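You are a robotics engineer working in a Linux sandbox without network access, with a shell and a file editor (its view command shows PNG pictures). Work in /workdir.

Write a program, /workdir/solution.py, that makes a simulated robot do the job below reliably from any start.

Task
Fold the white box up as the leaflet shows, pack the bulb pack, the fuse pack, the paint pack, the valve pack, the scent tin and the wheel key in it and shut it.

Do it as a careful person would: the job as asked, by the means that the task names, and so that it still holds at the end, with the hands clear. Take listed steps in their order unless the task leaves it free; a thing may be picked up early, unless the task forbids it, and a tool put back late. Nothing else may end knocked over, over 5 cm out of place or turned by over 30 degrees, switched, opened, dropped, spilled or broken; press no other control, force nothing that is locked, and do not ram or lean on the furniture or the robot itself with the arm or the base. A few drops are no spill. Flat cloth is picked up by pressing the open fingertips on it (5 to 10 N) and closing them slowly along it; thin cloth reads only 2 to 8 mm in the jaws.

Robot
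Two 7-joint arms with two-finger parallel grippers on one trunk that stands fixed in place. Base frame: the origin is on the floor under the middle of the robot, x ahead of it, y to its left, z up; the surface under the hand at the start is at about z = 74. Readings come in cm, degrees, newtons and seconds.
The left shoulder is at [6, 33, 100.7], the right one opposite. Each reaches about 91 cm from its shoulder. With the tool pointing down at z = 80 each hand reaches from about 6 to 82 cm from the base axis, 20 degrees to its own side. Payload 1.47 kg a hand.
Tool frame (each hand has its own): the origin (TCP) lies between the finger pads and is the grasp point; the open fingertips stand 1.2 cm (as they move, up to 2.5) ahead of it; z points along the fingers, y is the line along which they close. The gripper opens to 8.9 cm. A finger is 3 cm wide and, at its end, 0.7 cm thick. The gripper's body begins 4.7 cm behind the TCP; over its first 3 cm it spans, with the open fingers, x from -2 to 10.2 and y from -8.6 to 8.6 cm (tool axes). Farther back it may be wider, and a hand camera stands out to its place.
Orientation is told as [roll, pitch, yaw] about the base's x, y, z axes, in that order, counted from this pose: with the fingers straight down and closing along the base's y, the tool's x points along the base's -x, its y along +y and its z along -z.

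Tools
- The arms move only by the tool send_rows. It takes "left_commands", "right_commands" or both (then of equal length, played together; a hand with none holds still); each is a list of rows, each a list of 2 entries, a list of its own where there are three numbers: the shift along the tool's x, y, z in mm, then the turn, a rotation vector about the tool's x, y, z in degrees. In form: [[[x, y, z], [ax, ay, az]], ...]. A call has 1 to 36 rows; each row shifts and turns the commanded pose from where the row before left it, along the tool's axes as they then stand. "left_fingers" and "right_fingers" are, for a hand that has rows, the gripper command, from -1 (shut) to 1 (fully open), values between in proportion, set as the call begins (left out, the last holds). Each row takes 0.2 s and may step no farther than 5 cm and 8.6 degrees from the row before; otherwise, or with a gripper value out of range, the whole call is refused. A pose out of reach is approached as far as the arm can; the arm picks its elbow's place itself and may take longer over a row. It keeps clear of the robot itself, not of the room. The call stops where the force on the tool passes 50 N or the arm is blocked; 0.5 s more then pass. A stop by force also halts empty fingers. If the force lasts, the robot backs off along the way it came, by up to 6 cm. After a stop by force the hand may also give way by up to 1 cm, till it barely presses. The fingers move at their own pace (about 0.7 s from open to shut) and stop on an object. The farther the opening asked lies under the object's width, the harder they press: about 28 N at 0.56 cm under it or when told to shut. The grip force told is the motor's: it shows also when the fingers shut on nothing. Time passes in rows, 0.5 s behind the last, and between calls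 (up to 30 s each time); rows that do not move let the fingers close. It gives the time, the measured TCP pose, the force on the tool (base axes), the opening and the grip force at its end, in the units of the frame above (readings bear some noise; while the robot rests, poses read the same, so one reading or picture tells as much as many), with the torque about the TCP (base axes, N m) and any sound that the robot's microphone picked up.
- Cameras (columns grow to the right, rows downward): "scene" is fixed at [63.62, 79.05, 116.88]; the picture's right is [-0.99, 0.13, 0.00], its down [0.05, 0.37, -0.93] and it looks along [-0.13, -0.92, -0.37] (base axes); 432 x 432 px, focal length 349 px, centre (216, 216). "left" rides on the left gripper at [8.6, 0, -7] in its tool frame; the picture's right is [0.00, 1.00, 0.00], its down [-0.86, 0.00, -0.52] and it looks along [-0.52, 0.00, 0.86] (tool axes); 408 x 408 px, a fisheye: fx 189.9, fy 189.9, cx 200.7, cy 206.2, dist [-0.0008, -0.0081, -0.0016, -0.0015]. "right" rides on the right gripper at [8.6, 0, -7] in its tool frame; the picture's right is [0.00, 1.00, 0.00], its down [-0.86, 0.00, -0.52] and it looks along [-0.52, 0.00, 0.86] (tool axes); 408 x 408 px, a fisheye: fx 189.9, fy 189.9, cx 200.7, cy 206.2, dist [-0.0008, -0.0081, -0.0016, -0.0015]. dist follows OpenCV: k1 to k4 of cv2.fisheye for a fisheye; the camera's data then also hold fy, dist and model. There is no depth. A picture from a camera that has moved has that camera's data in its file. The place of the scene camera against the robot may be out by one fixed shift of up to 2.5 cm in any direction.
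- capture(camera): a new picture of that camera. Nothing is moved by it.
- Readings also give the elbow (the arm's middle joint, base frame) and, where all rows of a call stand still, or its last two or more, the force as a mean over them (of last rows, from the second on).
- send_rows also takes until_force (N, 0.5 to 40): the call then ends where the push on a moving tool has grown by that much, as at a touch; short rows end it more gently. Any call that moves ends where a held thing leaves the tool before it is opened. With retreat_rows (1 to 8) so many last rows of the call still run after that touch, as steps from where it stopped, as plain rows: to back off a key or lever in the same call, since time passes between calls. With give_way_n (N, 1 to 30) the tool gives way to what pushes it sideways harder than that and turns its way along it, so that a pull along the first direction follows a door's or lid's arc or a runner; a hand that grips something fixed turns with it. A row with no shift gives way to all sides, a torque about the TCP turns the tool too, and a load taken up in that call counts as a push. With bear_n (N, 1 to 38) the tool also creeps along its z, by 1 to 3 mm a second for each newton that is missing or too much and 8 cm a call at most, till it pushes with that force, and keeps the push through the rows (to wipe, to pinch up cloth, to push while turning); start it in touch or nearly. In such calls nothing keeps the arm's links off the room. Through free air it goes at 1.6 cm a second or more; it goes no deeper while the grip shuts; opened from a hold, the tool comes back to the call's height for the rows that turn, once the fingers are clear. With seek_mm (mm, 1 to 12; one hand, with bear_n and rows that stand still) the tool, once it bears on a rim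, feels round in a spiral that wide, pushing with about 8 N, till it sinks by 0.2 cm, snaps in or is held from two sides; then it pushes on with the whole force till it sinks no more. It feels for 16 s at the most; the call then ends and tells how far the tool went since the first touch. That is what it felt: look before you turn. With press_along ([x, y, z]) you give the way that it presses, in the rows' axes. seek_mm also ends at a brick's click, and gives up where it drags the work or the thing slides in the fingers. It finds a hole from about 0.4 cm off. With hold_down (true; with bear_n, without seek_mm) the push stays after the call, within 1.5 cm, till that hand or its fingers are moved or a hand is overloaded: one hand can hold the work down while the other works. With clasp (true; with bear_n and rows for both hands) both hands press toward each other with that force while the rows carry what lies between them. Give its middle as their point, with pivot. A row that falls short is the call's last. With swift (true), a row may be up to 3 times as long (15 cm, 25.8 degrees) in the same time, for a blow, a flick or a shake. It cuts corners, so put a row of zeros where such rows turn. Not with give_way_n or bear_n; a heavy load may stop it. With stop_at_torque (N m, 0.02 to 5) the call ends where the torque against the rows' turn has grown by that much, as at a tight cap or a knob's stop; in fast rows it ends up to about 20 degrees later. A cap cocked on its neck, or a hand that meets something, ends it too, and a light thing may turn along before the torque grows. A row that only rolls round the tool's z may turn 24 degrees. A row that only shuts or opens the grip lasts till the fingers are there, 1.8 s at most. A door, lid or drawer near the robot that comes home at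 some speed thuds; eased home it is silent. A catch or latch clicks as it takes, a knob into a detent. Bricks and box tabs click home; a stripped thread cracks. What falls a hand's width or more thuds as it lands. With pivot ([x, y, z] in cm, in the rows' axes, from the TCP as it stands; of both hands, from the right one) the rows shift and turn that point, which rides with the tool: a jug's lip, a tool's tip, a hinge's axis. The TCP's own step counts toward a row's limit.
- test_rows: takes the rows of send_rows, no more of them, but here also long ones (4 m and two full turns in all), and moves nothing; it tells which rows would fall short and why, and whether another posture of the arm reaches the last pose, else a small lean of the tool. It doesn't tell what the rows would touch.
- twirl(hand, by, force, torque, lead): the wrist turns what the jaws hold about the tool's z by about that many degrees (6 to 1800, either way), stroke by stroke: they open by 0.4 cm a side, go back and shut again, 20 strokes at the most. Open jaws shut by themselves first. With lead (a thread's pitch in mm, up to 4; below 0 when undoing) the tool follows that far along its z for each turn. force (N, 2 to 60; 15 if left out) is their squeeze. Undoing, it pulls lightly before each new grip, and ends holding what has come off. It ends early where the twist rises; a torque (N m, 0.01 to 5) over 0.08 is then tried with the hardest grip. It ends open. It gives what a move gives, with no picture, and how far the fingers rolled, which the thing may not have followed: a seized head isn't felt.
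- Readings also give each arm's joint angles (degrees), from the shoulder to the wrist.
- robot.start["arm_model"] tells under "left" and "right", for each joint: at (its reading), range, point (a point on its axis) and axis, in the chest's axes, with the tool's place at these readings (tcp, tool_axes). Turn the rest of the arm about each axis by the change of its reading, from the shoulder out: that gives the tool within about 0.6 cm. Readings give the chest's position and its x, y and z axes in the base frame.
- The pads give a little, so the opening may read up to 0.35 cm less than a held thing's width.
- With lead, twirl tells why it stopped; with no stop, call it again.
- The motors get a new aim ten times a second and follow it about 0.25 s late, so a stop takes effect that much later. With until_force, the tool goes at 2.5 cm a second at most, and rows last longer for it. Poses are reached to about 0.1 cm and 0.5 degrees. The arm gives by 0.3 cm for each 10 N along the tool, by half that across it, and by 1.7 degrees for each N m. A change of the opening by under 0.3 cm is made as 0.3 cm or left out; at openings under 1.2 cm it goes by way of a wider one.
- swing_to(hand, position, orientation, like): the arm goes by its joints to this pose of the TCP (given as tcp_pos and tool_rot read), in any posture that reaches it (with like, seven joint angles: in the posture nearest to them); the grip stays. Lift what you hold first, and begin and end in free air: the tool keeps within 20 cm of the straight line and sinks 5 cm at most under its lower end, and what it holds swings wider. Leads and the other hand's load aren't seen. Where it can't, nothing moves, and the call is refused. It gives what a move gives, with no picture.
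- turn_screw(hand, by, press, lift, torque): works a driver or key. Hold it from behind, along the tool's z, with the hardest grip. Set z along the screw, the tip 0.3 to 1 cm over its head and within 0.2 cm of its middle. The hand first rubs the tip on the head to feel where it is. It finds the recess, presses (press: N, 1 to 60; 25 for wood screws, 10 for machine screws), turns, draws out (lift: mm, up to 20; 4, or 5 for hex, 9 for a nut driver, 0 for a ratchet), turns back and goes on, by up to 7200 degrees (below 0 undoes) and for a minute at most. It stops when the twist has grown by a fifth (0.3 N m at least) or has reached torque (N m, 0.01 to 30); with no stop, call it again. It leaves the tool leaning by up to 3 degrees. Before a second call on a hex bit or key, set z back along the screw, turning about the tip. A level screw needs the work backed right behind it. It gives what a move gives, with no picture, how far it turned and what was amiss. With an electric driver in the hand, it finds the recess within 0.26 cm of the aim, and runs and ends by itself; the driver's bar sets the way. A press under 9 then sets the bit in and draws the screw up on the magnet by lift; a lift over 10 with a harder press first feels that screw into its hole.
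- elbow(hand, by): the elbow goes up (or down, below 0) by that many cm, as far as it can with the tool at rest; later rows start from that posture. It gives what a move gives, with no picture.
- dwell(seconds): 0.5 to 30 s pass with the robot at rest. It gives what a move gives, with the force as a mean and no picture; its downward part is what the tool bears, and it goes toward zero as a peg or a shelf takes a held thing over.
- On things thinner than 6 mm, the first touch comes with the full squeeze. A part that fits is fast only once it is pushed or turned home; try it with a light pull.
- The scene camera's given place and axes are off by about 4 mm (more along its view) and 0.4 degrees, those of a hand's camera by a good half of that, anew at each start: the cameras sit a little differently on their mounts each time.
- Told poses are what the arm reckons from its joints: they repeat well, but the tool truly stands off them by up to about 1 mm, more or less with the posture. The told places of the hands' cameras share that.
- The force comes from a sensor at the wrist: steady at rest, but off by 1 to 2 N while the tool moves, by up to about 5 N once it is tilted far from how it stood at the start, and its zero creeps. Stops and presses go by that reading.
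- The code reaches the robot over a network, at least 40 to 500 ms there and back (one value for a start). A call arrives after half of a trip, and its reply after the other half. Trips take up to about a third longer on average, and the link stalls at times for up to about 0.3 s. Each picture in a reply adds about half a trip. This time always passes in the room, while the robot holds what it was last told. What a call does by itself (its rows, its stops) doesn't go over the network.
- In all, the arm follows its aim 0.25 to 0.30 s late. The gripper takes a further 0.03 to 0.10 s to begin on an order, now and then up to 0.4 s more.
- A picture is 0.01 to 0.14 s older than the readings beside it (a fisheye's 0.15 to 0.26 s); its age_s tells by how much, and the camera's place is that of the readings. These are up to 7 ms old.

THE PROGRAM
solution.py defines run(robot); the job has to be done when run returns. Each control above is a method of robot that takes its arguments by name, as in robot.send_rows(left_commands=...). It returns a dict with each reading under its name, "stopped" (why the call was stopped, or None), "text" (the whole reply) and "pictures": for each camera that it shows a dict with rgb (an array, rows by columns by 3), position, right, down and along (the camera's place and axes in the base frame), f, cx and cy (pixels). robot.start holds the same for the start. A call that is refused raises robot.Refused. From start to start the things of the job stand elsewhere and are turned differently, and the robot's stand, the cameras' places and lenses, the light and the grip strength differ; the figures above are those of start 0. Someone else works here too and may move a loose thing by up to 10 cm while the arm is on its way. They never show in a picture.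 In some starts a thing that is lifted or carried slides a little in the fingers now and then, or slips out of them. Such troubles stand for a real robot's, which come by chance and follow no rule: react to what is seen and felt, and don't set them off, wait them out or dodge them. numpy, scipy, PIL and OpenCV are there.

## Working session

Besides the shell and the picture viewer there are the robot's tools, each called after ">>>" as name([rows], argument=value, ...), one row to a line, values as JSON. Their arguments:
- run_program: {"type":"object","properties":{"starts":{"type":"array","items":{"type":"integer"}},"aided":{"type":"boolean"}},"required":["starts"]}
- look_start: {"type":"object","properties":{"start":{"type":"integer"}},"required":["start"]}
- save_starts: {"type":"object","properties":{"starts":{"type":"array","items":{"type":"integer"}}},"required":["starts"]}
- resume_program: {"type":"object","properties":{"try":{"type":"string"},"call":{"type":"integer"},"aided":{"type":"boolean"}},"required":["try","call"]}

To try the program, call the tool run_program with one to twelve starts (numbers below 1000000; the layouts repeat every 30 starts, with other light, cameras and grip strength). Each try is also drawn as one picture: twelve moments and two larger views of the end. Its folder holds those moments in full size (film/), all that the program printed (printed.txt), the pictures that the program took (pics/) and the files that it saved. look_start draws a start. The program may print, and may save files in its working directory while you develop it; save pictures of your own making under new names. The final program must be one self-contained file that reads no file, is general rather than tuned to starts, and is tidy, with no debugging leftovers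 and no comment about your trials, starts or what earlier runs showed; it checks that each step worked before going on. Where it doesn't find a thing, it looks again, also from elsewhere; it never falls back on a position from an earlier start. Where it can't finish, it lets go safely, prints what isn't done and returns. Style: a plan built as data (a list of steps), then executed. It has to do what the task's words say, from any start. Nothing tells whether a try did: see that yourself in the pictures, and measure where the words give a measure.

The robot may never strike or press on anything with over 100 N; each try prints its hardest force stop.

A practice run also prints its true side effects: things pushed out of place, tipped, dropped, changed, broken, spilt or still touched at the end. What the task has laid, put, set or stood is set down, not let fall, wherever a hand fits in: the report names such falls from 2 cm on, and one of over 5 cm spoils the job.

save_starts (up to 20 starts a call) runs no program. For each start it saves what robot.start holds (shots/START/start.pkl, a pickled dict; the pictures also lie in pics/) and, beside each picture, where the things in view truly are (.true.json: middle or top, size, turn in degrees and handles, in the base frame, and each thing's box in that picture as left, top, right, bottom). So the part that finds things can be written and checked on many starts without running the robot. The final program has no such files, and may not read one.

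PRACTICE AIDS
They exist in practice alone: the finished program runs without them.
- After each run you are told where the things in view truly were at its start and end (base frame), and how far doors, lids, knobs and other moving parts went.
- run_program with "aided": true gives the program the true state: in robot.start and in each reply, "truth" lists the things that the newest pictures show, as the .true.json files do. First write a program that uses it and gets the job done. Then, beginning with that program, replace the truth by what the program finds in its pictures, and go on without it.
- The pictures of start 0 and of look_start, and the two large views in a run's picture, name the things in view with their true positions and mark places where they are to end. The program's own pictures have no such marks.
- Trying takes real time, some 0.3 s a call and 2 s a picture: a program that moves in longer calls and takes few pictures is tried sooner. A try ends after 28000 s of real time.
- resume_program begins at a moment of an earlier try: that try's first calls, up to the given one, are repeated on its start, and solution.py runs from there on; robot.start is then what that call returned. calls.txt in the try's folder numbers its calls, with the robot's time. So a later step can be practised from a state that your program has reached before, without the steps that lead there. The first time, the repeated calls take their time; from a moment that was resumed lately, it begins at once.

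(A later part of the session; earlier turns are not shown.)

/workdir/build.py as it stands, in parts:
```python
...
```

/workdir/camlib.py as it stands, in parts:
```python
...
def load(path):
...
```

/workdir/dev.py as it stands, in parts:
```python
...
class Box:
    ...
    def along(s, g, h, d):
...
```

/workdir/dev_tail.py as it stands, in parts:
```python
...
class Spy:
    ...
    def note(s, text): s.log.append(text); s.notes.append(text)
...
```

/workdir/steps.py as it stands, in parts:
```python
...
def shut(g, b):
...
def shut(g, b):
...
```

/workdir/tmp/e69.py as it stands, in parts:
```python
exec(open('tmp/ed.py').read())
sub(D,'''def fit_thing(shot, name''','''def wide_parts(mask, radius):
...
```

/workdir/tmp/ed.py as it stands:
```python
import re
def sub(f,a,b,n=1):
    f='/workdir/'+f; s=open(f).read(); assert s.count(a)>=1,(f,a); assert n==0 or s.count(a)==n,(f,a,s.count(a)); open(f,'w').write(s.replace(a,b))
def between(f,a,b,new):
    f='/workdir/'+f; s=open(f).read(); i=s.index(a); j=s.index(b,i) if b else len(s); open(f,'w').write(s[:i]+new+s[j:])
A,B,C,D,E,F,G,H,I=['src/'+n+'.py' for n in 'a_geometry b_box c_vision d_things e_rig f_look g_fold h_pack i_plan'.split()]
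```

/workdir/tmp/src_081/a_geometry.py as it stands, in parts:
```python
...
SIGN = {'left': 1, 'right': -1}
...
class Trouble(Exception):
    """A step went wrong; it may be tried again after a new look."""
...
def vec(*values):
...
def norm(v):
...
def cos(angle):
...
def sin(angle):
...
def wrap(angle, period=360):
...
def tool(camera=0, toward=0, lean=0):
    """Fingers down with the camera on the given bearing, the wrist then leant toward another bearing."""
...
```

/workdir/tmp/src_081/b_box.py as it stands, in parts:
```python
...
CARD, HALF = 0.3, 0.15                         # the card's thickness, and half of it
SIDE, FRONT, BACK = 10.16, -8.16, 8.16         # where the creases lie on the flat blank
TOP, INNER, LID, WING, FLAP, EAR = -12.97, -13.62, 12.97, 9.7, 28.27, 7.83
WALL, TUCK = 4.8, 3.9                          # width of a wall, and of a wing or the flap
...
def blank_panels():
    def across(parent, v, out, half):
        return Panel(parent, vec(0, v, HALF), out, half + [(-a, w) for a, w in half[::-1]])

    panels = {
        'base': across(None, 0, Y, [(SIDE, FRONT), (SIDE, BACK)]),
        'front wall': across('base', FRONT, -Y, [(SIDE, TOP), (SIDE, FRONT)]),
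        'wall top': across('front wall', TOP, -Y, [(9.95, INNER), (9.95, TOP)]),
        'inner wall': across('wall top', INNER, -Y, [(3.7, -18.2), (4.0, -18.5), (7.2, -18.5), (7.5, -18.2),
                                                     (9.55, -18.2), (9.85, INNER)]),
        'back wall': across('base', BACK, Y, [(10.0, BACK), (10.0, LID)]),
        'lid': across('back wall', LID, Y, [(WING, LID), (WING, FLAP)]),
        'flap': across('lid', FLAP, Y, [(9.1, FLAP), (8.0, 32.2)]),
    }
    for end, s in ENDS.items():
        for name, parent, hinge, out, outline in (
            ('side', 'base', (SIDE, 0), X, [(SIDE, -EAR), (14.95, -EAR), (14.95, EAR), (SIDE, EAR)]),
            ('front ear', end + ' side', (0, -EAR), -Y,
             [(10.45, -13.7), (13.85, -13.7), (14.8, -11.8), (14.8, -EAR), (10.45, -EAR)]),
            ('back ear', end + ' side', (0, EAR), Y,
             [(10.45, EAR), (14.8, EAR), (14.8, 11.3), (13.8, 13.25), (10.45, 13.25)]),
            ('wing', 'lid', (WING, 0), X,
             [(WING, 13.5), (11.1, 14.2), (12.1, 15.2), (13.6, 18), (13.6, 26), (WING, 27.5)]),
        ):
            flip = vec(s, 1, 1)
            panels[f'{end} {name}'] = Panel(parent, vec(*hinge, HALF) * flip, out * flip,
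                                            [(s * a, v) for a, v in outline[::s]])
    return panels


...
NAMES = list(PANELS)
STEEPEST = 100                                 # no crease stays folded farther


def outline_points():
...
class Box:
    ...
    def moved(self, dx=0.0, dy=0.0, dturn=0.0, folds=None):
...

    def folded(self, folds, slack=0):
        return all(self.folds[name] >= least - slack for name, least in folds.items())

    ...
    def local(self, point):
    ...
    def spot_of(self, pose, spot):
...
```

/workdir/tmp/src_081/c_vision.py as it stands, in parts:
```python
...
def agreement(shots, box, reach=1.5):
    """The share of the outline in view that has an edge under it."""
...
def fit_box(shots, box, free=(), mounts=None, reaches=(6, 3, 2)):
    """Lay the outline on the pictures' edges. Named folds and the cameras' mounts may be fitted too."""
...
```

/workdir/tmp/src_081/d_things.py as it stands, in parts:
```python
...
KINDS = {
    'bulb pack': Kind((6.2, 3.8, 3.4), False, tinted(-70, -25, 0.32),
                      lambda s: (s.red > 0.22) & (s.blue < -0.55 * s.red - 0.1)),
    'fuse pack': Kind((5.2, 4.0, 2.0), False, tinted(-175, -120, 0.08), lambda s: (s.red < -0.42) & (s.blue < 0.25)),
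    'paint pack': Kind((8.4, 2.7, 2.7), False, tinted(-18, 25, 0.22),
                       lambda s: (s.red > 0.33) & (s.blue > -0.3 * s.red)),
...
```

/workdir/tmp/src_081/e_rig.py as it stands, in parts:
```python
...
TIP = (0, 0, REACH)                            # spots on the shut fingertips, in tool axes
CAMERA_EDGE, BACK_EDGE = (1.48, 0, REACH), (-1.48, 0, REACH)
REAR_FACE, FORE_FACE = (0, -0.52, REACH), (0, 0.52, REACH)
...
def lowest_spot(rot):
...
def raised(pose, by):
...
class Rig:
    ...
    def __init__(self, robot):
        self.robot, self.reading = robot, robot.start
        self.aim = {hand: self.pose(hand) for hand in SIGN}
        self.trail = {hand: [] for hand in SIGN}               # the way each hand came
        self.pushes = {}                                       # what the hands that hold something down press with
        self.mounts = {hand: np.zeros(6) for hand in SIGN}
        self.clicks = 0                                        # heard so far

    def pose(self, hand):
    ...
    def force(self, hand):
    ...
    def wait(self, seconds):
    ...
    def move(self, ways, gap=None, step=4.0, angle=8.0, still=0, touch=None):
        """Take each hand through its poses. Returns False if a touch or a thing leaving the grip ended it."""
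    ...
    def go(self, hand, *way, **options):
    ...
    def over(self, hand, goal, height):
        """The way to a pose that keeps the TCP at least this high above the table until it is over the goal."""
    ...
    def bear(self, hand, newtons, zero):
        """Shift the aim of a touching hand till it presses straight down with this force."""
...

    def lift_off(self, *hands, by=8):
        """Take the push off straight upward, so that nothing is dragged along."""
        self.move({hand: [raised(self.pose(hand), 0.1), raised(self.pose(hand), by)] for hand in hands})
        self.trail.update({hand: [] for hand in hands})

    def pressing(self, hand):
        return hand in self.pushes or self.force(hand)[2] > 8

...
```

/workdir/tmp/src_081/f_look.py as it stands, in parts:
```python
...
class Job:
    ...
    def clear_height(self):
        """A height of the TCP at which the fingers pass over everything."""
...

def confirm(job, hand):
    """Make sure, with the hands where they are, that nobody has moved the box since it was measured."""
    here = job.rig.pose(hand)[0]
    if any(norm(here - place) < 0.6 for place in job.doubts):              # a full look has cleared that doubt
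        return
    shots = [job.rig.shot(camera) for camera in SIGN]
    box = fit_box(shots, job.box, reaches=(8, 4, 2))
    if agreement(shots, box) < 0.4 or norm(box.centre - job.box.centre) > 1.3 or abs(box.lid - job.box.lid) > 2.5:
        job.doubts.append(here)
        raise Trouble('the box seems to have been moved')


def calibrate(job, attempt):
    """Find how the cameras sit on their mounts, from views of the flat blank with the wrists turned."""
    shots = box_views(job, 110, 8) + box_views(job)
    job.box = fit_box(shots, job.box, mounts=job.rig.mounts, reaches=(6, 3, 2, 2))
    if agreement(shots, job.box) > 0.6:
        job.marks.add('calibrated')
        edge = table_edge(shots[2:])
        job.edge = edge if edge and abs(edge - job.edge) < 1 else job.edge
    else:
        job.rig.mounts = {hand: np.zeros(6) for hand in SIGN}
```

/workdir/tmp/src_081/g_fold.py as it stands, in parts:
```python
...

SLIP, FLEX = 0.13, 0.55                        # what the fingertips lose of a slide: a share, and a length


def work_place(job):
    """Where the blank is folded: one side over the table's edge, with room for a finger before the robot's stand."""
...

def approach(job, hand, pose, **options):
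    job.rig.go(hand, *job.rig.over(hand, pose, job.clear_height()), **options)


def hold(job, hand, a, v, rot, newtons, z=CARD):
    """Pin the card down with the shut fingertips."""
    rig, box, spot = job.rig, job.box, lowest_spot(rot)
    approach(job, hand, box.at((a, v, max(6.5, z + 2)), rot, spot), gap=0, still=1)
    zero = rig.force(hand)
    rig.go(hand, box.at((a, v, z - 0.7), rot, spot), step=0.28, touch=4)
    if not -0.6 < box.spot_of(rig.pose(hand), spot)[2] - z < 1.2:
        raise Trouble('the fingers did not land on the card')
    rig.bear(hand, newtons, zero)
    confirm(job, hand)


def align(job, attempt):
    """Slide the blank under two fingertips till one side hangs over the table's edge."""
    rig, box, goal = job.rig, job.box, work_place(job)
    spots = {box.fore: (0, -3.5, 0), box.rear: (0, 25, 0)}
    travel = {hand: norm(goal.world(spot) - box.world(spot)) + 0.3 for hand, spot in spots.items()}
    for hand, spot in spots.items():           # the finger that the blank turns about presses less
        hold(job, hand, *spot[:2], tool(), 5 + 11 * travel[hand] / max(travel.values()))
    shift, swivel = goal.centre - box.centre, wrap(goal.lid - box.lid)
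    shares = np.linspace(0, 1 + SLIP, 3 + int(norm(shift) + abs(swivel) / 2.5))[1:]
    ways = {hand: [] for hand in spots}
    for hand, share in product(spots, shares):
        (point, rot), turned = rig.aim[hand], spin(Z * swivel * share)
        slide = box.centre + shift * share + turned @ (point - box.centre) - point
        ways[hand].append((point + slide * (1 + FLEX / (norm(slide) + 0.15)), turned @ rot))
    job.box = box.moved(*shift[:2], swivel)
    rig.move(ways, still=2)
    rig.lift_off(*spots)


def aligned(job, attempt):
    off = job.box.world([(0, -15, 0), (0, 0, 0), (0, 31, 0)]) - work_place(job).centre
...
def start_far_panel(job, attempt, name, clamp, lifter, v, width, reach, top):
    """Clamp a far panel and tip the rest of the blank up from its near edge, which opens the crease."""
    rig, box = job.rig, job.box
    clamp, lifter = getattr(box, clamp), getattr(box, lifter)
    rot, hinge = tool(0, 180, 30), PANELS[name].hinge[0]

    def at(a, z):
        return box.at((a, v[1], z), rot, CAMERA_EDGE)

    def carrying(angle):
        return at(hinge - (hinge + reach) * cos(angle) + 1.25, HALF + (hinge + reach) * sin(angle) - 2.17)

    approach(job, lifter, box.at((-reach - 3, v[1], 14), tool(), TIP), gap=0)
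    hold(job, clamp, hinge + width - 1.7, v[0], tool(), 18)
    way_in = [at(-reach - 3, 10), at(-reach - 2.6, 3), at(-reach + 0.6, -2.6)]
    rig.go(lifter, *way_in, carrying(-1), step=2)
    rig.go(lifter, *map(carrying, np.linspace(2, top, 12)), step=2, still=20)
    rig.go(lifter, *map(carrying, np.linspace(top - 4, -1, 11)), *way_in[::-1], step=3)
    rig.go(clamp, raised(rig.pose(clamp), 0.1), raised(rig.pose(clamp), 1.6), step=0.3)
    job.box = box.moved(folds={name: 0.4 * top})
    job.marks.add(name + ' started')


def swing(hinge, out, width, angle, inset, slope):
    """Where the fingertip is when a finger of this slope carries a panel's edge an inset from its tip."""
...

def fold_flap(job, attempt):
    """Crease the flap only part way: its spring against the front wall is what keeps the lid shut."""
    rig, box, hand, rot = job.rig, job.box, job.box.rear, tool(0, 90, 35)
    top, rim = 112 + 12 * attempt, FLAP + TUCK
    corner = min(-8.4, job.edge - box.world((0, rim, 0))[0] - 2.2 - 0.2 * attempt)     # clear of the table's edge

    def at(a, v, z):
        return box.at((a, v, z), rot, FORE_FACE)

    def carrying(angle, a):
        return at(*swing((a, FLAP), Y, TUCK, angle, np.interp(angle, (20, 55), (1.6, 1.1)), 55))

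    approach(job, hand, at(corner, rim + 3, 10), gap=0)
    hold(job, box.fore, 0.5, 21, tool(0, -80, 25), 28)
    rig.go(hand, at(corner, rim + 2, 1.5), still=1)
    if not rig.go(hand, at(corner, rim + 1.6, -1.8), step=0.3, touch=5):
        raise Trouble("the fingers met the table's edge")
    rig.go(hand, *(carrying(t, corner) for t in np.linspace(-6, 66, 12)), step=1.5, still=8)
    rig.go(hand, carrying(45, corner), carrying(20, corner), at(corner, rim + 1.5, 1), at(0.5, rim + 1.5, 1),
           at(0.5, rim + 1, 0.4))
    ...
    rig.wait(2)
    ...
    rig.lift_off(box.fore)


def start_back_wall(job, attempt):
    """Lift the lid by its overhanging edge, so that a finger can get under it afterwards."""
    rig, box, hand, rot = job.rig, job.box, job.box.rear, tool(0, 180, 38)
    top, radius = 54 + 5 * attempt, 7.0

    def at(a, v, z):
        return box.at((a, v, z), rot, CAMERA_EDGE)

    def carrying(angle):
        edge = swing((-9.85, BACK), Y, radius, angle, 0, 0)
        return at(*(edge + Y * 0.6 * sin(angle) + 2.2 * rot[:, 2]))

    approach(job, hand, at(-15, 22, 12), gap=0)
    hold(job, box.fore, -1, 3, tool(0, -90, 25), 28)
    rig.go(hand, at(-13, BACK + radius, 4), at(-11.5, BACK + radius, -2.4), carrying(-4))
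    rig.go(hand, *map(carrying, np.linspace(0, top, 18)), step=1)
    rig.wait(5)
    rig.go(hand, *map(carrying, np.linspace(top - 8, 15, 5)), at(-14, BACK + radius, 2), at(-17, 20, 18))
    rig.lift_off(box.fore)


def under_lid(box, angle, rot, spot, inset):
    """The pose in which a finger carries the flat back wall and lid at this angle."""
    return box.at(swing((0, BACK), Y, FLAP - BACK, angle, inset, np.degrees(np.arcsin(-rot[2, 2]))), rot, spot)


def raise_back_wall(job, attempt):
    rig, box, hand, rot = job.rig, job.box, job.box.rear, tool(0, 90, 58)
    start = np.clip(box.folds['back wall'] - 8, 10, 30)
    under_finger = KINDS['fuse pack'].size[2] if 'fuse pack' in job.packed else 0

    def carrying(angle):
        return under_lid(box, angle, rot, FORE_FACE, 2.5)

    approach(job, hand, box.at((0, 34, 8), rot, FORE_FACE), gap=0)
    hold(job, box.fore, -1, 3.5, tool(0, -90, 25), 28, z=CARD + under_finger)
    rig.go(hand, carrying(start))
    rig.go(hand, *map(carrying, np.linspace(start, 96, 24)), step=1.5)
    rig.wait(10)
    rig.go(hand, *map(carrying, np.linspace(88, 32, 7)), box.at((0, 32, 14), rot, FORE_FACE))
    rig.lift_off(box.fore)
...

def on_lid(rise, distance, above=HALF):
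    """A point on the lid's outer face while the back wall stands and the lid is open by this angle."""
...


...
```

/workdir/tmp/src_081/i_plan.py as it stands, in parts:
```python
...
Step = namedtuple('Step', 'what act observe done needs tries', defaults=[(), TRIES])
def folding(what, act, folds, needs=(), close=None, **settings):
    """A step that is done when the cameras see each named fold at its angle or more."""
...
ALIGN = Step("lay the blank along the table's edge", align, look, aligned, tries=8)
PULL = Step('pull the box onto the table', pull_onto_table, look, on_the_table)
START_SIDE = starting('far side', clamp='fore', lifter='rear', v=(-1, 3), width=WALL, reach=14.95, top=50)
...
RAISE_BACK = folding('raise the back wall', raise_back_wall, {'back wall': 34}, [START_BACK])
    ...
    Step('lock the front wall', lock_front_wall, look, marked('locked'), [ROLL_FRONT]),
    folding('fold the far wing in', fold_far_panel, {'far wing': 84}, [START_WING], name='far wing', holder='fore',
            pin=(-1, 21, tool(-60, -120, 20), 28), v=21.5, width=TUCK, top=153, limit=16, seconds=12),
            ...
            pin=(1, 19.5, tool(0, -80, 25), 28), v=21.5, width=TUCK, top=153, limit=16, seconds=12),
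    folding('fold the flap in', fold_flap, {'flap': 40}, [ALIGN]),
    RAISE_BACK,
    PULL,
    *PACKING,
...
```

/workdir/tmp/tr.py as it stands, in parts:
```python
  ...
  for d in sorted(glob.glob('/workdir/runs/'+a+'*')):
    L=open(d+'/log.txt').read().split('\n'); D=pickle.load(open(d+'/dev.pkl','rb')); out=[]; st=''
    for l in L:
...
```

View /workdir/tmp/m.png

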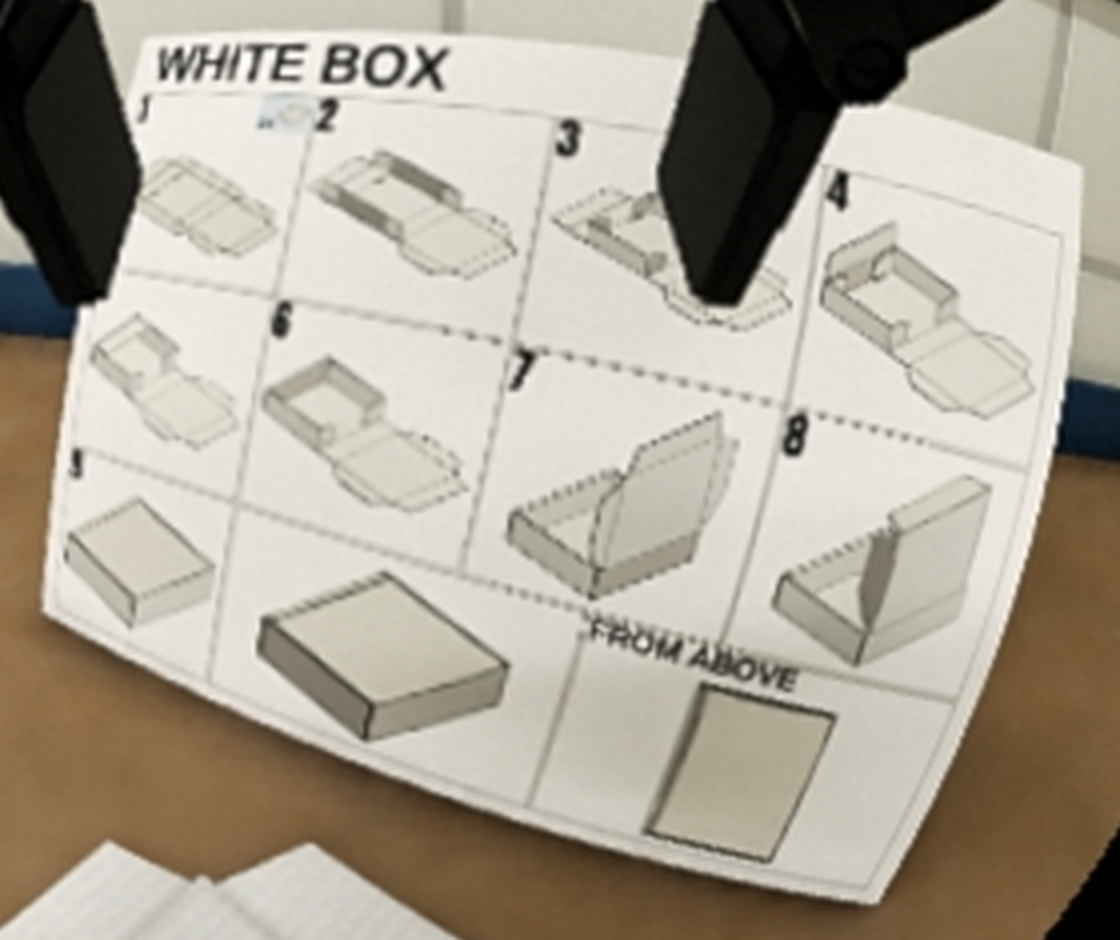

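```bash
cd /workdir && ls runs/*/dev.pkl | tail -30 | sed 's/runs\///; s/\/dev.pkl//' | tr '\n' ' '; echo; d=$(ls -d runs/*/dev.pkl | grep 076 | head -1 | xargs dirname); echo $d; cat $d/notes.txt | cut -c1-160; grep -h "back wall\|back \b" runs/076*/notes.txt | cut -c1-130 | head -40
```

```text
072_start65 072_start83 073_start63 074_start66 074_start67 074_start68 074_start69 074_start70 074_start71 074_start72 074_start73 074_start74 074_start75 074_start76 074_start77 075_start58 076_start78 076_start79 076_start80 076_start81 076_start82 076_start84 076_start85 076_start86 076_start87 076_start88 076_start89 076_start90 077_start85 080_start89 
runs/076_start78
[0 c10 t16] find the box and the (17.8 -3.5 104.3) 
[2 c28 t50] lay the blank along  ag0.88 (7.0 -9.1 92.9) 
[2 c44 t76] lay the blank along  ag0.89 (6.3 -8.9 90.2) 
[2 c54 t93] true up the cameras (6.2 -8.8 90.2) 
[3 c68 t128] start the far side ag0.86 (6.3 -8.8 90.1) fS=17
[3 c87 t184] fold the far side up ag0.78 (6.2 -8.7 90.1) fS=82
[4 c105 t236] fold the near side u ag0.75 (6.2 -8.7 90.0) nS=83/84
[5 c122 t281] turn the back ears i ag0.68 (6.2 -8.8 90.0) fBE=83 nS=80/80 nBE=82/83
[6 c142 t326] turn the front ears  ag0.80 (6.1 -8.8 90.0) fS=79/79 fFE=78/76 fBE=84/84 nFE=77/76
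[7 c157 t367] crease the top of th ag0.75 (6.3 -8.6 89.5) WT=54/56 fFE=83/76
[8 c172 t409] raise the front wall ag0.80 (6.3 -8.5 89.6) ERR[0.26 0.01] -0.4 tilt0 FW=47/47 WT=56/52 nS=76
[9 c206 t468] roll the front wall  ag0.72 (6.2 -8.0 89.4) FW=90/90 WT=90/77 IW=90/102 fS=90/89 fFE=90/90 nS=90/89 nFE=90/90
  !! 209 heard: click, click
[10 c219 t489] lock the front wall ag0.64 (6.4 -7.7 89.4) ERR[ 0.22 -0.12] 0.4 tilt0 WT=90/90 IW=90/89 fBE=80
[11 c235 t516] lay the blank along  ag0.62 (6.1 -9.2 90.2) 
[11 c249 t552] start the far wing ag0.61 (6.1 -9.3 90.0) ERR[ 0.22 -0.17] -0.0 tilt0 fW=16
[11 c268 t599] fold the far wing in ag0.61 (6.0 -9.3 90.2) ERR[ 0.24 -0.13] 0.2 tilt0 fW=91
[12 c290 t650] fold the near wing i ag0.59 (6.0 -9.5 90.2) nW=87
[13 c307 t690] fold the flap in ag0.57 (6.6 -9.7 91.5) FL=56
[14 c324 t718] lay the blank along  ag0.58 (6.1 -8.8 89.9) 
[14 c341 t758] start the back wall ag0.55 (6.1 -8.8 89.7) BW=21/22 FL=57/58
[14 c356 t802] raise the back wall ag0.61 (6.1 -8.8 89.6) BW=42 fBE=84 nBE=85/85 nW=85/90
[15 c365 t820] pull the box onto th ag0.61 (11.5 -9.2 89.9) ERR[ 0.21 -0.21] -0.1 tilt0 
[16 c382 t860] pack the bulb pack ag0.64 (11.6 -9.2 89.9) ERR[ 0.26 -0.21] -0.1 tilt0 fW=92/90 in:b
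[17 c399 t899] pack the fuse pack ag0.64 (11.6 -9.2 89.9) ERR[ 0.18 -0.19] -0.1 tilt0  in:b,f
  TROUBLE at 407: the paint pack is not in the grip
[18 c421 t942] pack the paint pack ag0.62 (11.6 -9.2 89.9) ERR[ 0.15 -0.23] -0.1 tilt0  in:b,f
[18 c438 t985] pack the paint pack ag0.66 (11.6 -9.2 89.9) ERR[ 0.18 -0.19] -0.1 tilt0  in:b,p,f
[19 c456 t1028] pack the valve pack ag0.67 (11.6 -9.2 89.9) ERR[ 0.19 -0.18] -0.1 tilt0  in:b,p,f,v
[20 c471 t1066] pack the scent tin ag0.69 (11.8 -9.2 89.6) ERR[ 0.19 -0.18] -0.4 tilt0 fBE=87 in:s,v,b,p,f
[21 c488 t1106] pack the wheel key ag0.68 (11.8 -9.2 89.7)  in:s,v,b,p,w,f
[22 c514 t1164] shut the lid ag0.87 (11.8 -9.1 89.5) BW=88 LID=94/94 FL=69/85 fBE=84 in:s,v,b,p,w,f
ALL DONE
[5 c122 t281] turn the back ears i ag0.68 (6.2 -8.8 90.0) fBE=83 nS=80/80 nBE=82/83
[14 c341 t758] start the back wall ag0.55 (6.1 -8.8 89.7) BW=21/22 FL=57/58
[14 c356 t802] raise the back wall ag0.61 (6.1 -8.8 89.6) BW=42 fBE=84 nBE=85/85 nW=85/90
[5 c153 t329] turn the back ears i ag0.75 (6.5 -8.8 90.0) fS=79 fBE=80/80 nS=80/79 nBE=80/82
[14 c376 t810] start the back wall ag0.57 (6.2 -9.9 89.4) ERR[-0.   -0.82] -0.6 tilt0 WT=90/88 IW=90/91 BW=22/20 FL=54/57 fBE=74 f
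[14 c399 t851] raise the back wall ag0.59 (6.2 -9.2 89.6) FL=58/57 fBE=78/80 fW=95/93 nBE=78/82
[14 c417 t900] raise the back wall ag0.64 (6.1 -9.2 89.6) BW=42 fBE=83 nBE=84/85 nW=88/90
[5 c136 t314] turn the back ears i ag0.75 (6.3 9.0 270.1) fS=80 fBE=83 nS=80/79 nBE=83/82
[14 c343 t784] start the back wall ag0.75 (6.1 8.6 270.0) BW=19/18 FL=54/56 nW=89
[14 c358 t827] raise the back wall ag0.77 (6.1 8.6 270.1) BW=42 nBE=87/85 nW=85/90
[5 c136 t302] turn the back ears i ag0.76 (6.2 9.0 270.7) fS=79 fBE=82 nS=77/77 nBE=84/83
[14 c364 t777] start the back wall ag0.79 (5.9 9.1 270.4) BW=20/20 FL=54/57 nW=89
[14 c379 t820] raise the back wall ag0.80 (5.9 9.2 270.4) BW=41 nW=85/89
[5 c179 t387] turn the back ears i ag0.73 (6.0 -8.8 449.7) fS=79 fBE=81 nS=79/78 nBE=82/82
[14 c403 t880] start the back wall ag0.62 (6.0 -9.1 449.7) BW=20/20 FL=56/57
[14 c418 t922] raise the back wall ag0.66 (6.1 -9.2 449.5) BW=42 fBE=83 nBE=84/85 nW=84/89
[5 c136 t325] turn the back ears i ag0.72 (6.5 -9.1 450.3) fS=78 fBE=80 nS=78/78 nBE=82/84
[14 c354 t826] start the back wall ag0.59 (6.0 -9.1 449.8) BW=20/21 FL=56/58
[14 c369 t870] raise the back wall ag0.62 (5.9 -9.2 449.6) BW=42 fBE=83 nW=85/90
[5 c148 t342] turn the back ears i ag0.74 (6.3 -9.1 450.0) fS=79 fBE=84/84 nS=78/78 nBE=81/82
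[14 c383 t877] start the back wall ag0.66 (6.4 -8.9 449.9) BW=20/20 FL=56/55
[14 c399 t924] raise the back wall ag0.68 (6.4 -8.9 449.9) BW=42 fBE=85 nBE=85/85 nW=88/90
[5 c151 t337] turn the back ears i ag0.78 (6.2 -9.1 90.1) fS=79 fBE=81 nS=79/78 nBE=83/84
[14 c360 t798] start the back wall ag0.59 (6.1 -9.7 90.5) BW=20/20 FL=55/57 fBE=79
[14 c375 t839] raise the back wall ag0.63 (6.0 -9.7 90.3) BW=42 fBE=84 nW=85/90
[5 c148 t374] turn the back ears i ag0.75 (6.5 -8.9 449.7) fBE=80/81 nS=78/77 nBE=82/84
[14 c353 t873] start the back wall ag0.58 (6.3 -8.7 450.6) BW=19/21 FL=57/57 nW=84
[14 c368 t917] raise the back wall ag0.62 (6.3 -8.7 450.5) BW=41 fBE=83 nW=84/90
[5 c149 t335] turn the back ears i ag0.80 (6.1 -9.0 89.9) fS=80 fBE=80 nS=78/77 nBE=83/84
[14 c368 t825] start the back wall ag0.61 (6.1 -9.1 89.9) BW=20/20 FL=56/59
[14 c383 t868] raise the back wall ag0.63 (6.0 -9.1 89.7) BW=42 FL=59/59 fBE=84 nBE=84/85 nW=87/90
[5 c147 t370] turn the back ears i ag0.74 (6.2 -8.8 90.1) fBE=81 nS=78/77 nBE=84/84
[14 c356 t889] start the back wall ag0.62 (6.1 -9.1 89.6) ERR[ 0.11 -0.23] -0.4 tilt0 BW=21/21 FL=55/59
[14 c371 t935] raise the back wall ag0.64 (6.1 -9.1 89.5) ERR[ 0.1  -0.24] -0.5 tilt0 BW=42 FL=59/59 fBE=83 nBE=85/86 nW=84/90
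[5 c194 t409] turn the back ears i ag0.76 (5.8 -9.0 449.8) fS=79 fBE=81 nS=79/78 nBE=82/83
[14 c407 t874] start the back wall ag0.57 (6.0 -8.7 450.0) BW=20/20 FL=56/57
[14 c422 t916] raise the back wall ag0.61 (6.0 -8.8 449.8) BW=42 fBE=83 nBE=85/85 nW=86/90
```

```bash
cd /workdir && python - <<'E'
import pickle,glob,numpy as np
for d in sorted(glob.glob('runs/07[246]_*/dev.pkl')):
    s=pickle.load(open(d,'rb'))['states']
    if 11 in s and 16 in s:
        b=s[11]['box']; f=s[16]['box'][3]
        print(d[5:-8], 'call',s[11]['call'],'edge %.1f'%s[11]['edge'],'box %.1f %.1f %.1f'%b[:3], {k:round(f[k]) for k in ('back wall','lid','flap','far wing','near wing')})
E
```

```text
072_start55 call 263 edge 31.3 box 37.5 -8.1 450.5 {'back wall': 41, 'lid': 0, 'flap': 57, 'far wing': 94, 'near wing': 85}
072_start56 call 263 edge 41.3 box 47.4 -8.0 90.1 {'back wall': 41, 'lid': 0, 'flap': 60, 'far wing': 92, 'near wing': 83}
072_start57 call 285 edge 41.3 box 47.9 -7.9 450.0 {'back wall': 41, 'lid': 0, 'flap': 57, 'far wing': 95, 'near wing': 83}
072_start58 call 233 edge 41.2 box 47.9 -7.6 89.7 {'back wall': 41, 'lid': 0, 'flap': 56, 'far wing': 95, 'near wing': 84}
072_start59 call 287 edge 36.4 box 42.4 -8.2 90.0 {'back wall': 41, 'lid': 0, 'flap': 57, 'far wing': 95, 'near wing': 85}
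072_start60 call 333 edge 36.3 box 42.6 -7.9 450.1 {'back wall': 42, 'lid': 0, 'flap': 55, 'far wing': 95, 'near wing': 87}
072_start61 call 253 edge 46.2 box 52.5 -8.2 450.2 {'back wall': 41, 'lid': 0, 'flap': 58, 'far wing': 93, 'near wing': 85}
072_start62 call 263 edge 41.3 box 47.9 8.0 270.7 {'back wall': 41, 'lid': 0, 'flap': 54, 'far wing': 94, 'near wing': 92}
072_start64 call 245 edge 36.3 box 42.8 -7.9 90.0 {'back wall': 41, 'lid': 0, 'flap': 56, 'far wing': 94, 'near wing': 87}
072_start65 call 308 edge 36.3 box 42.2 -8.1 90.1 {'back wall': 41, 'lid': 0, 'flap': 57, 'far wing': 93, 'near wing': 120}
072_start83 call 266 edge 41.4 box 47.7 -8.2 90.3 {'back wall': 42, 'lid': 0, 'flap': 54, 'far wing': 93, 'near wing': 85}
074_start66 call 283 edge 41.2 box 47.8 -8.0 449.4 {'back wall': 41, 'lid': 0, 'flap': 56, 'far wing': 95, 'near wing': 82}
074_start67 call 318 edge 36.3 box 42.6 -8.0 90.1 {'back wall': 41, 'lid': 0, 'flap': 57, 'far wing': 94, 'near wing': 84}
074_start68 call 242 edge 46.4 box 53.2 -8.2 89.8 {'back wall': 41, 'lid': 0, 'flap': 58, 'far wing': 93, 'near wing': 83}
074_start69 call 317 edge 41.3 box 47.7 -8.2 450.0 {'back wall': 41, 'lid': 0, 'flap': 59, 'far wing': 95, 'near wing': 84}
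074_start70 call 252 edge 36.2 box 42.6 -8.0 450.1 {'back wall': 41, 'lid': 0, 'flap': 56, 'far wing': 94, 'near wing': 84}
074_start71 call 307 edge 41.4 box 47.5 -8.2 90.5 {'back wall': 41, 'lid': 0, 'flap': 57, 'far wing': 95, 'near wing': 90}
074_start72 call 272 edge 36.2 box 42.4 -8.1 89.5 {'back wall': 41, 'lid': 0, 'flap': 55, 'far wing': 94, 'near wing': 84}
074_start73 call 267 edge 36.2 box 42.6 8.0 270.7 {'back wall': 41, 'lid': 0, 'flap': 54, 'far wing': 93, 'near wing': 87}
074_start74 call 280 edge 31.2 box 37.6 8.4 269.6 {'back wall': 42, 'lid': 0, 'flap': 56, 'far wing': 95, 'near wing': 86}
074_start75 call 273 edge 41.3 box 47.5 8.1 270.0 {'back wall': 41, 'lid': 0, 'flap': 55, 'far wing': 94, 'near wing': 91}
074_start76 call 286 edge 41.3 box 47.6 -8.1 89.7 {'back wall': 42, 'lid': 0, 'flap': 56, 'far wing': 94, 'near wing': 85}
074_start77 call 307 edge 36.3 box 42.5 -8.1 90.1 {'back wall': 41, 'lid': 0, 'flap': 55, 'far wing': 92, 'near wing': 85}
076_start78 call 219 edge 36.4 box 42.8 -7.7 89.4 {'back wall': 41, 'lid': 0, 'flap': 59, 'far wing': 92, 'near wing': 84}
076_start79 call 272 edge 31.2 box 37.4 -8.2 90.0 {'back wall': 42, 'lid': 0, 'flap': 57, 'far wing': 95, 'near wing': 87}
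076_start80 call 254 edge 36.3 box 42.3 8.1 270.2 {'back wall': 41, 'lid': 0, 'flap': 55, 'far wing': 93, 'near wing': 85}
076_start81 call 258 edge 41.3 box 47.6 8.0 270.0 {'back wall': 41, 'lid': 0, 'flap': 55, 'far wing': 93, 'near wing': 89}
076_start82 call 297 edge 41.2 box 47.6 -8.1 450.6 {'back wall': 41, 'lid': 0, 'flap': 57, 'far wing': 91, 'near wing': 84}
076_start84 call 245 edge 41.3 box 47.5 -8.1 450.3 {'back wall': 41, 'lid': 0, 'flap': 58, 'far wing': 95, 'near wing': 85}
076_start85 call 271 edge 31.3 box 37.5 -8.1 449.3 {'back wall': 41, 'lid': 0, 'flap': 55, 'far wing': 94, 'near wing': 87}
076_start86 call 252 edge 41.3 box 47.8 -7.9 89.3 {'back wall': 41, 'lid': 0, 'flap': 57, 'far wing': 95, 'near wing': 84}
076_start87 call 263 edge 41.3 box 47.3 -8.2 450.0 {'back wall': 41, 'lid': 0, 'flap': 57, 'far wing': 94, 'near wing': 84}
076_start88 call 261 edge 41.3 box 47.5 -8.2 90.4 {'back wall': 42, 'lid': 0, 'flap': 59, 'far wing': 96, 'near wing': 88}
076_start89 call 252 edge 36.3 box 42.3 -8.0 90.8 {'back wall': 41, 'lid': 0, 'flap': 59, 'far wing': 91, 'near wing': 83}
076_start90 call 285 edge 36.3 box 42.3 -7.7 448.8 {'back wall': 41, 'lid': 0, 'flap': 57, 'far wing': 95, 'near wing': 85}
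```

```bash
cd /workdir && python - <<'E'
exec(open('tmp/ed.py').read())
sub(B,"'base': across(None, 0, Y, [(SIDE, FRONT), (SIDE, BACK)]),","'base': across(None, BACK, -Y, [(SIDE, FRONT), (SIDE, BACK)]),")
sub(B,'''    def folded(self, folds, slack=0):''','''    def rocked(self):
        """The box as it stands while its raised lid is pressed flat on the table."""
        return self.moved(folds=dict.fromkeys(('base', 'back wall'), max(0, self.folds['back wall'] - SAG)))

    def folded(self, folds, slack=0):''')
sub(B,"STEEPEST = 100                                 # no crease stays folded farther\n","STEEPEST = 100                                 # no crease stays folded farther\nSAG = 4                                        # by which the box's weight opens the back crease\n")
sub(E,"        self.mounts = {hand: np.zeros(6) for hand in SIGN}\n        self.clicks","        self.ways_up = {}                                      # for those under which it will spring up\n        self.mounts = {hand: np.zeros(6) for hand in SIGN}\n        self.clicks")
between(E,"    def lift_off(","    def pressing(",'''    def lift_off(self, *hands, by=8):
        """Take the push off straight upward, so that nothing is dragged along."""
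        self.move({hand: [raised(self.pose(hand), 0.1), *self.ways_up.pop(hand, [raised(self.pose(hand), by)])]
                   for hand in hands})
        self.trail.update({hand: [] for hand in hands})

''')
between(F,"def confirm(","def calibrate(",'''def confirm(job, hand, expected):
    """Make sure, with the hands where they are, that nobody has moved the box since it was measured."""
    here = job.rig.pose(hand)[0]
    if any(norm(here - place) < 0.6 for place in job.doubts):              # a full look has cleared that doubt
        return
    shots = [job.rig.shot(camera) for camera in SIGN]
    box = fit_box(shots, expected, reaches=(8, 4, 2))
    if agreement(shots, box) < 0.4 or norm(box.centre - expected.centre) > 1.3 or abs(box.lid - expected.lid) > 2.5:
        job.doubts.append(here)
        raise Trouble('the box seems to have been moved')


''')
between(G,"def hold(","def align(",'''def hold(job, hand, a, v, rot, newtons, z=CARD):
    """Pin the card down with the shut fingertips. A raised lid is first led down, which rocks the box back."""
    rig, box, spot = job.rig, job.box, lowest_spot(rot)
    on_raised_lid = v > BACK and box.folds['back wall'] > 8
    angles = np.linspace(box.folds['back wall'] + 14, 9, 20) if on_raised_lid else ()
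    arc = [box.at((a, BACK + (v - BACK) * cos(t), z + (v - BACK) * sin(t)), rot, spot) for t in angles]
    approach(job, hand, *arc or [box.at((a, v, max(6.5, z + 2)), rot, spot)], gap=0, still=1)
    zero = rig.force(hand)
    rig.go(hand, box.at((a, v, z - 0.7), rot, spot), step=0.28, touch=4)
    if not -0.6 < box.spot_of(rig.pose(hand), spot)[2] - z < 1.2:
        raise Trouble('the fingers did not land on the card')
    rig.bear(hand, newtons, zero)
    if on_raised_lid:
        rig.ways_up[hand] = arc[::-1]
    confirm(job, hand, box.rocked() if on_raised_lid else box)


def drag(job, attempt, inward=0):
    """Take the box by its front wall and slide it to the work place, or farther onto the table."""
    rig, box, hand = job.rig, job.box, job.box.fore
    goal = work_place(job).moved(dx=inward)
    approach(job, hand, box.at((0, -EAR, 9), tool(), TIP), gap=3)
    if not rig.go(hand, box.at((0, -EAR, 3), tool(), TIP), touch=5):
        raise Trouble('the fingers did not pass the front wall')
    rig.go(hand, gap=0.5, still=5)
    job.box = goal
    rig.go(hand, goal.at((0, -EAR, 3), tool(), TIP), step=1, angle=3)
    rig.go(hand, gap=3, still=3)
    rig.lift_off(hand)


''')
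sub(G,'''def approach(job, hand, pose, **options):
    job.rig.go(hand, *job.rig.over(hand, pose, job.clear_height()), **options)''','''def approach(job, hand, pose, *onward, **options):
    job.rig.go(hand, *job.rig.over(hand, pose, job.clear_height()), *onward, **options)''')
sub(G,'''    """Slide the blank under two fingertips till one side hangs over the table's edge."""
''','''    """Slide the blank under two fingertips till one side hangs over the table's edge."""
    if 'locked' in job.marks:
        return drag(job, attempt)
''')
sub(G,'''raised(rig.pose(clamp), 1.6), step=0.3)
''','''raised(rig.pose(clamp), 1.6), step=0.3)
    rig.lift_off(clamp)
''')
between(G,"def fold_flap(","def on_lid(",'''def start_back_wall(job, attempt):
    """Lift the lid by its overhanging wing, so that a finger can get under it afterwards."""
    rig, box, hand, rot = job.rig, job.box, job.box.rear, tool(0, 180, 38)
    top, radius, rim = 62 + 5 * attempt, 12.0, -WING - TUCK

    def at(a, v, z):
        return box.at((a, v, z), rot, CAMERA_EDGE)

    def carrying(angle):
        edge = swing((rim + 0.4, BACK), Y, radius, angle, 0, 0)
        return at(*(edge + Y * 0.6 * sin(angle) + 2.2 * rot[:, 2]))

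    approach(job, hand, at(rim - 3, BACK + radius, 12), gap=0)
    hold(job, box.fore, -1, 3, tool(0, -90, 25), 28)
    rig.go(hand, at(rim - 2.6, BACK + radius, 3), at(rim, BACK + radius, -2.6), carrying(-3))
    rig.go(hand, *map(carrying, np.linspace(0, top, 18)), step=1)
    rig.wait(5)
    rig.go(hand, *map(carrying, np.linspace(top - 8, 10, 6)), at(rim - 3, BACK + radius, 1), at(rim - 4, 20, 18))
    rig.lift_off(box.fore)


def under_lid(box, angle, rot, spot, inset):
    """The pose in which a finger carries the flat back wall and lid at this angle."""
    width = FLAP - BACK + (TUCK if box.folds['flap'] < 20 else 0)
    return box.at(swing((0, BACK), Y, width, angle, inset, np.degrees(np.arcsin(-rot[2, 2]))), rot, spot)


def raise_back_wall(job, attempt):
    rig, box, hand, rot = job.rig, job.box, job.box.rear, tool(0, 90, 58)
    start = np.clip(box.folds['back wall'] - 8, 10, 30)
    under_finger = KINDS['fuse pack'].size[2] if 'fuse pack' in job.packed else 0

    def carrying(angle):
        return under_lid(box, angle, rot, FORE_FACE, 2.5)

    approach(job, hand, box.at((0, 35, 7), rot, FORE_FACE), gap=0)
    hold(job, box.fore, -1, 3.5, tool(0, -90, 25), 28, z=CARD + under_finger)
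    rig.go(hand, carrying(start))
    rig.go(hand, *map(carrying, np.linspace(start, 96, 24)), step=1.5)
    rig.wait(10)
    rig.go(hand, *map(carrying, np.linspace(88, 32, 7)), box.at((0, 33, 14), rot, FORE_FACE))
    rig.lift_off(box.fore)


def fold_flap(job, attempt):
    """Lay the flap on a waiting finger and crease it only part way: its spring is what keeps the lid shut."""
    rig, box, hand, rot = job.rig, job.box, job.box.rear, tool(0, 90, 35)
    top = 112 + 12 * attempt

    def carrying(angle):
        return box.at(swing((0.5, FLAP), Y, TUCK, angle, np.interp(angle, (20, 55), (1.6, 1.1)), 55), rot, FORE_FACE)

    aside = box.at((0.5, FLAP + 6, 8), rot, FORE_FACE)
    approach(job, hand, aside, carrying(32), gap=0)
    hold(job, box.fore, 0.5, 21, tool(0, -80, 25), 28)
    rig.go(hand, *map(carrying, np.linspace(36, top, 18)), step=1.5)
    rig.wait(2)
    rig.go(hand, *map(carrying, np.linspace(top - 12, 45, 6)), aside)
    rig.lift_off(box.fore)


def on_the_table(job, attempt):
    goal = work_place(job).moved(dx=INWARD)
    return norm(job.box.centre - goal.centre) < 1.5 and abs(wrap(job.box.lid - goal.lid)) < 5


''')
sub(G,"SLIP, FLEX = 0.13, 0.55                        # what the fingertips lose of a slide: a share, and a length\n","SLIP, FLEX = 0.13, 0.55                        # what the fingertips lose of a slide: a share, and a length\nINWARD = 5.5                                   # from the work place to where the box stands wholly on the table\n")
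sub(I,"Step('pull the box onto the table', pull_onto_table, look","Step('pull the box onto the table', partial(drag, inward=INWARD), look")
sub(I,"    folding('fold the flap in', fold_flap, {'flap': 40}, [ALIGN]),\n    RAISE_BACK,\n","    folding('fold the flap in', fold_flap, {'flap': 40}, [RAISE_BACK]),\n")
sub(I,"    folding('fold the far wing in'","    RAISE_BACK,\n    folding('fold the far wing in'")
E
cat >> dev_tail.py <<'E'
_confirm = confirm
def confirm(job, hand, expected):
    rig = job.rig; got = []; _shot = rig.shot
    def shot(h): got.append(_shot(h)); return got[-1]
    rig.shot = shot
    try: _confirm(job, hand, expected)
    finally:
        del rig.shot
        if got and (expected.folds['base'] or expected.folds['back wall']):
            box = fit_box(got, expected, reaches=(8, 4, 2)); T = rig.robot.T
            rig.robot.note('   confirm c%d ag%.2f d%s %.1f' % (rig.robot.n, agreement(got, box), expected.local(box.centre)[:2], box.lid - expected.lid) + (' tilt %s lid at %s yaw %.1f BW %s LID %s' % (T['white box']['tilt'], expected.local(vec(*T['white box lid']['centre'])), wrap(T['white box']['yaw'] + 90 - expected.lid), T['white box back wall']['now'], T['white box lid']['now']) if 'white box lid' in T else ''))
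E
python build.py run=076_start78 step=11 stop=16
```

```text
resume 076_start78 call 219
```

>>> resume_program(try="076_start78", call=219, aided=true)

```text
start 78: the program ran to its end; ended at 674 s after 81 calls; force stops 0; side effects: none; picture: runs/082_start78/film.png
truly, at the start (base frame, cm): white box middle [54.1, -3.3, 74.1], turned 14.0 degrees; bulb pack middle [74.9, -47.7, 75.7], turned 57.0 degrees; white box inside top [54.0, -3.1, 74.3], turned 14.0 degrees; fuse pack middle [66.7, -36.7, 75.0], turned -55.0 degrees; paint pack middle [55.4, -43.6, 75.3], turned -116.0 degrees; valve pack middle [65.3, 32.9, 75.1], turned -101.0 degrees; scent tin middle [47.1, 43.2, 75.3], turned 88.0 degrees; wheel key middle [66.5, 24.9, 75.8], turned -158.0 degrees; white box left lid wing middle [37.7, 14.2, 74.1], turned to 0.0 degrees (shut 90.0, open 0.0); white box left back ear middle [39.3, 3.8, 74.1], turned to 0.0 degrees (shut 90.0, open 0.0); white box lid middle [49.0, 16.7, 74.1], turned to 0.0 degrees (shut 90.0, open 0.0); white box back wall middle [51.5, 7.0, 74.1], turned to -0.0 degrees (shut 90.0, open 0.0); white box lid flap middle [46.6, 26.0, 74.1], turned to 0.0 degrees (shut 90.0, open 0.0); white box left side middle [41.9, -6.4, 74.1], turned to 0.0 degrees (shut 90.0, open 0.0); white box right lid wing middle [60.1, 19.9, 74.1], turned to 0.0 degrees (shut 90.0, open 0.0); white box right back ear middle [63.6, 10.0, 74.1], turned to 0.0 degrees (shut 90.0, open 0.0)
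truly, at the end (base frame, cm): white box middle [42.2, -7.2, 78.9], turned -1.0 degrees; bulb pack middle [74.9, -47.7, 75.7], turned 57.0 degrees; white box inside top [42.2, -7.0, 78.9], turned -1.0 degrees; fuse pack middle [66.7, -36.7, 75.0], turned -55.0 degrees; paint pack middle [55.4, -43.6, 75.3], turned -116.0 degrees; valve pack middle [65.3, 32.9, 75.1], turned -101.0 degrees; scent tin middle [47.1, 43.2, 75.3], turned 88.0 degrees; wheel key middle [66.5, 24.9, 75.8], turned -158.0 degrees; white box wall top middle [42.1, -10.8, 87.4], turned to 89.2 degrees (shut 90.0, open 0.0); white box front wall middle [42.1, -12.4, 85.6], turned to 89.4 degrees (shut 90.0, open 0.0); white box inner wall middle [42.1, -11.8, 85.2], turned to 90.0 degrees (shut 90.0, open 0.0); white box left side middle [32.0, -5.6, 80.9], turned to 89.1 degrees (shut 90.0, open 0.0); white box right side middle [52.4, -5.9, 80.9], turned to 89.1 degrees (shut 90.0, open 0.0); white box left back ear middle [34.8, 0.9, 76.2], turned to 84.4 degrees (shut 90.0, open 0.0); white box back wall middle [42.3, 1.9, 74.2], turned to 35.8 degrees (shut 90.0, open 0.0); white box right back ear middle [49.8, 0.7, 76.2], turned to 84.4 degrees (shut 90.0, open 0.0)
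truly, parts that move: white box left lid wing turns from 90 (shut) to 0 (open) degrees: 0 at the start, 0 to 5.6 on the way, 1.4 at the end; white box left back ear turns from 90 (shut) to 0 (open) degrees: 0 at the start, -12.5 to 143.2 on the way, 84.4 at the end; white box lid turns from 90 (shut) to 0 (open) degrees: 0 at the start, -1.4 to 9.5 on the way, -0.3 at the end; white box back wall turns from 90 (shut) to 0 (open) degrees: -0 at the start, -1.4 to 88.9 on the way, 35.8 at the end; white box lid flap turns from 90 (shut) to 0 (open) degrees: 0 at the start, 0 to 0.2 on the way, 0.2 at the end; white box left side turns from 90 (shut) to 0 (open) degrees: 0 at the start, 0 to 140.5 on the way, 89.1 at the end; white box right lid wing turns from 90 (shut) to 0 (open) degrees: 0 at the start, 0 to 53.4 on the way, 19.8 at the end; white box right back ear turns from 90 (shut) to 0 (open) degrees: 0 at the start, -10.2 to 144.1 on the way, 84.4 at the end
FAILED at 12 fold the far wing in t=674 troubles 2
```

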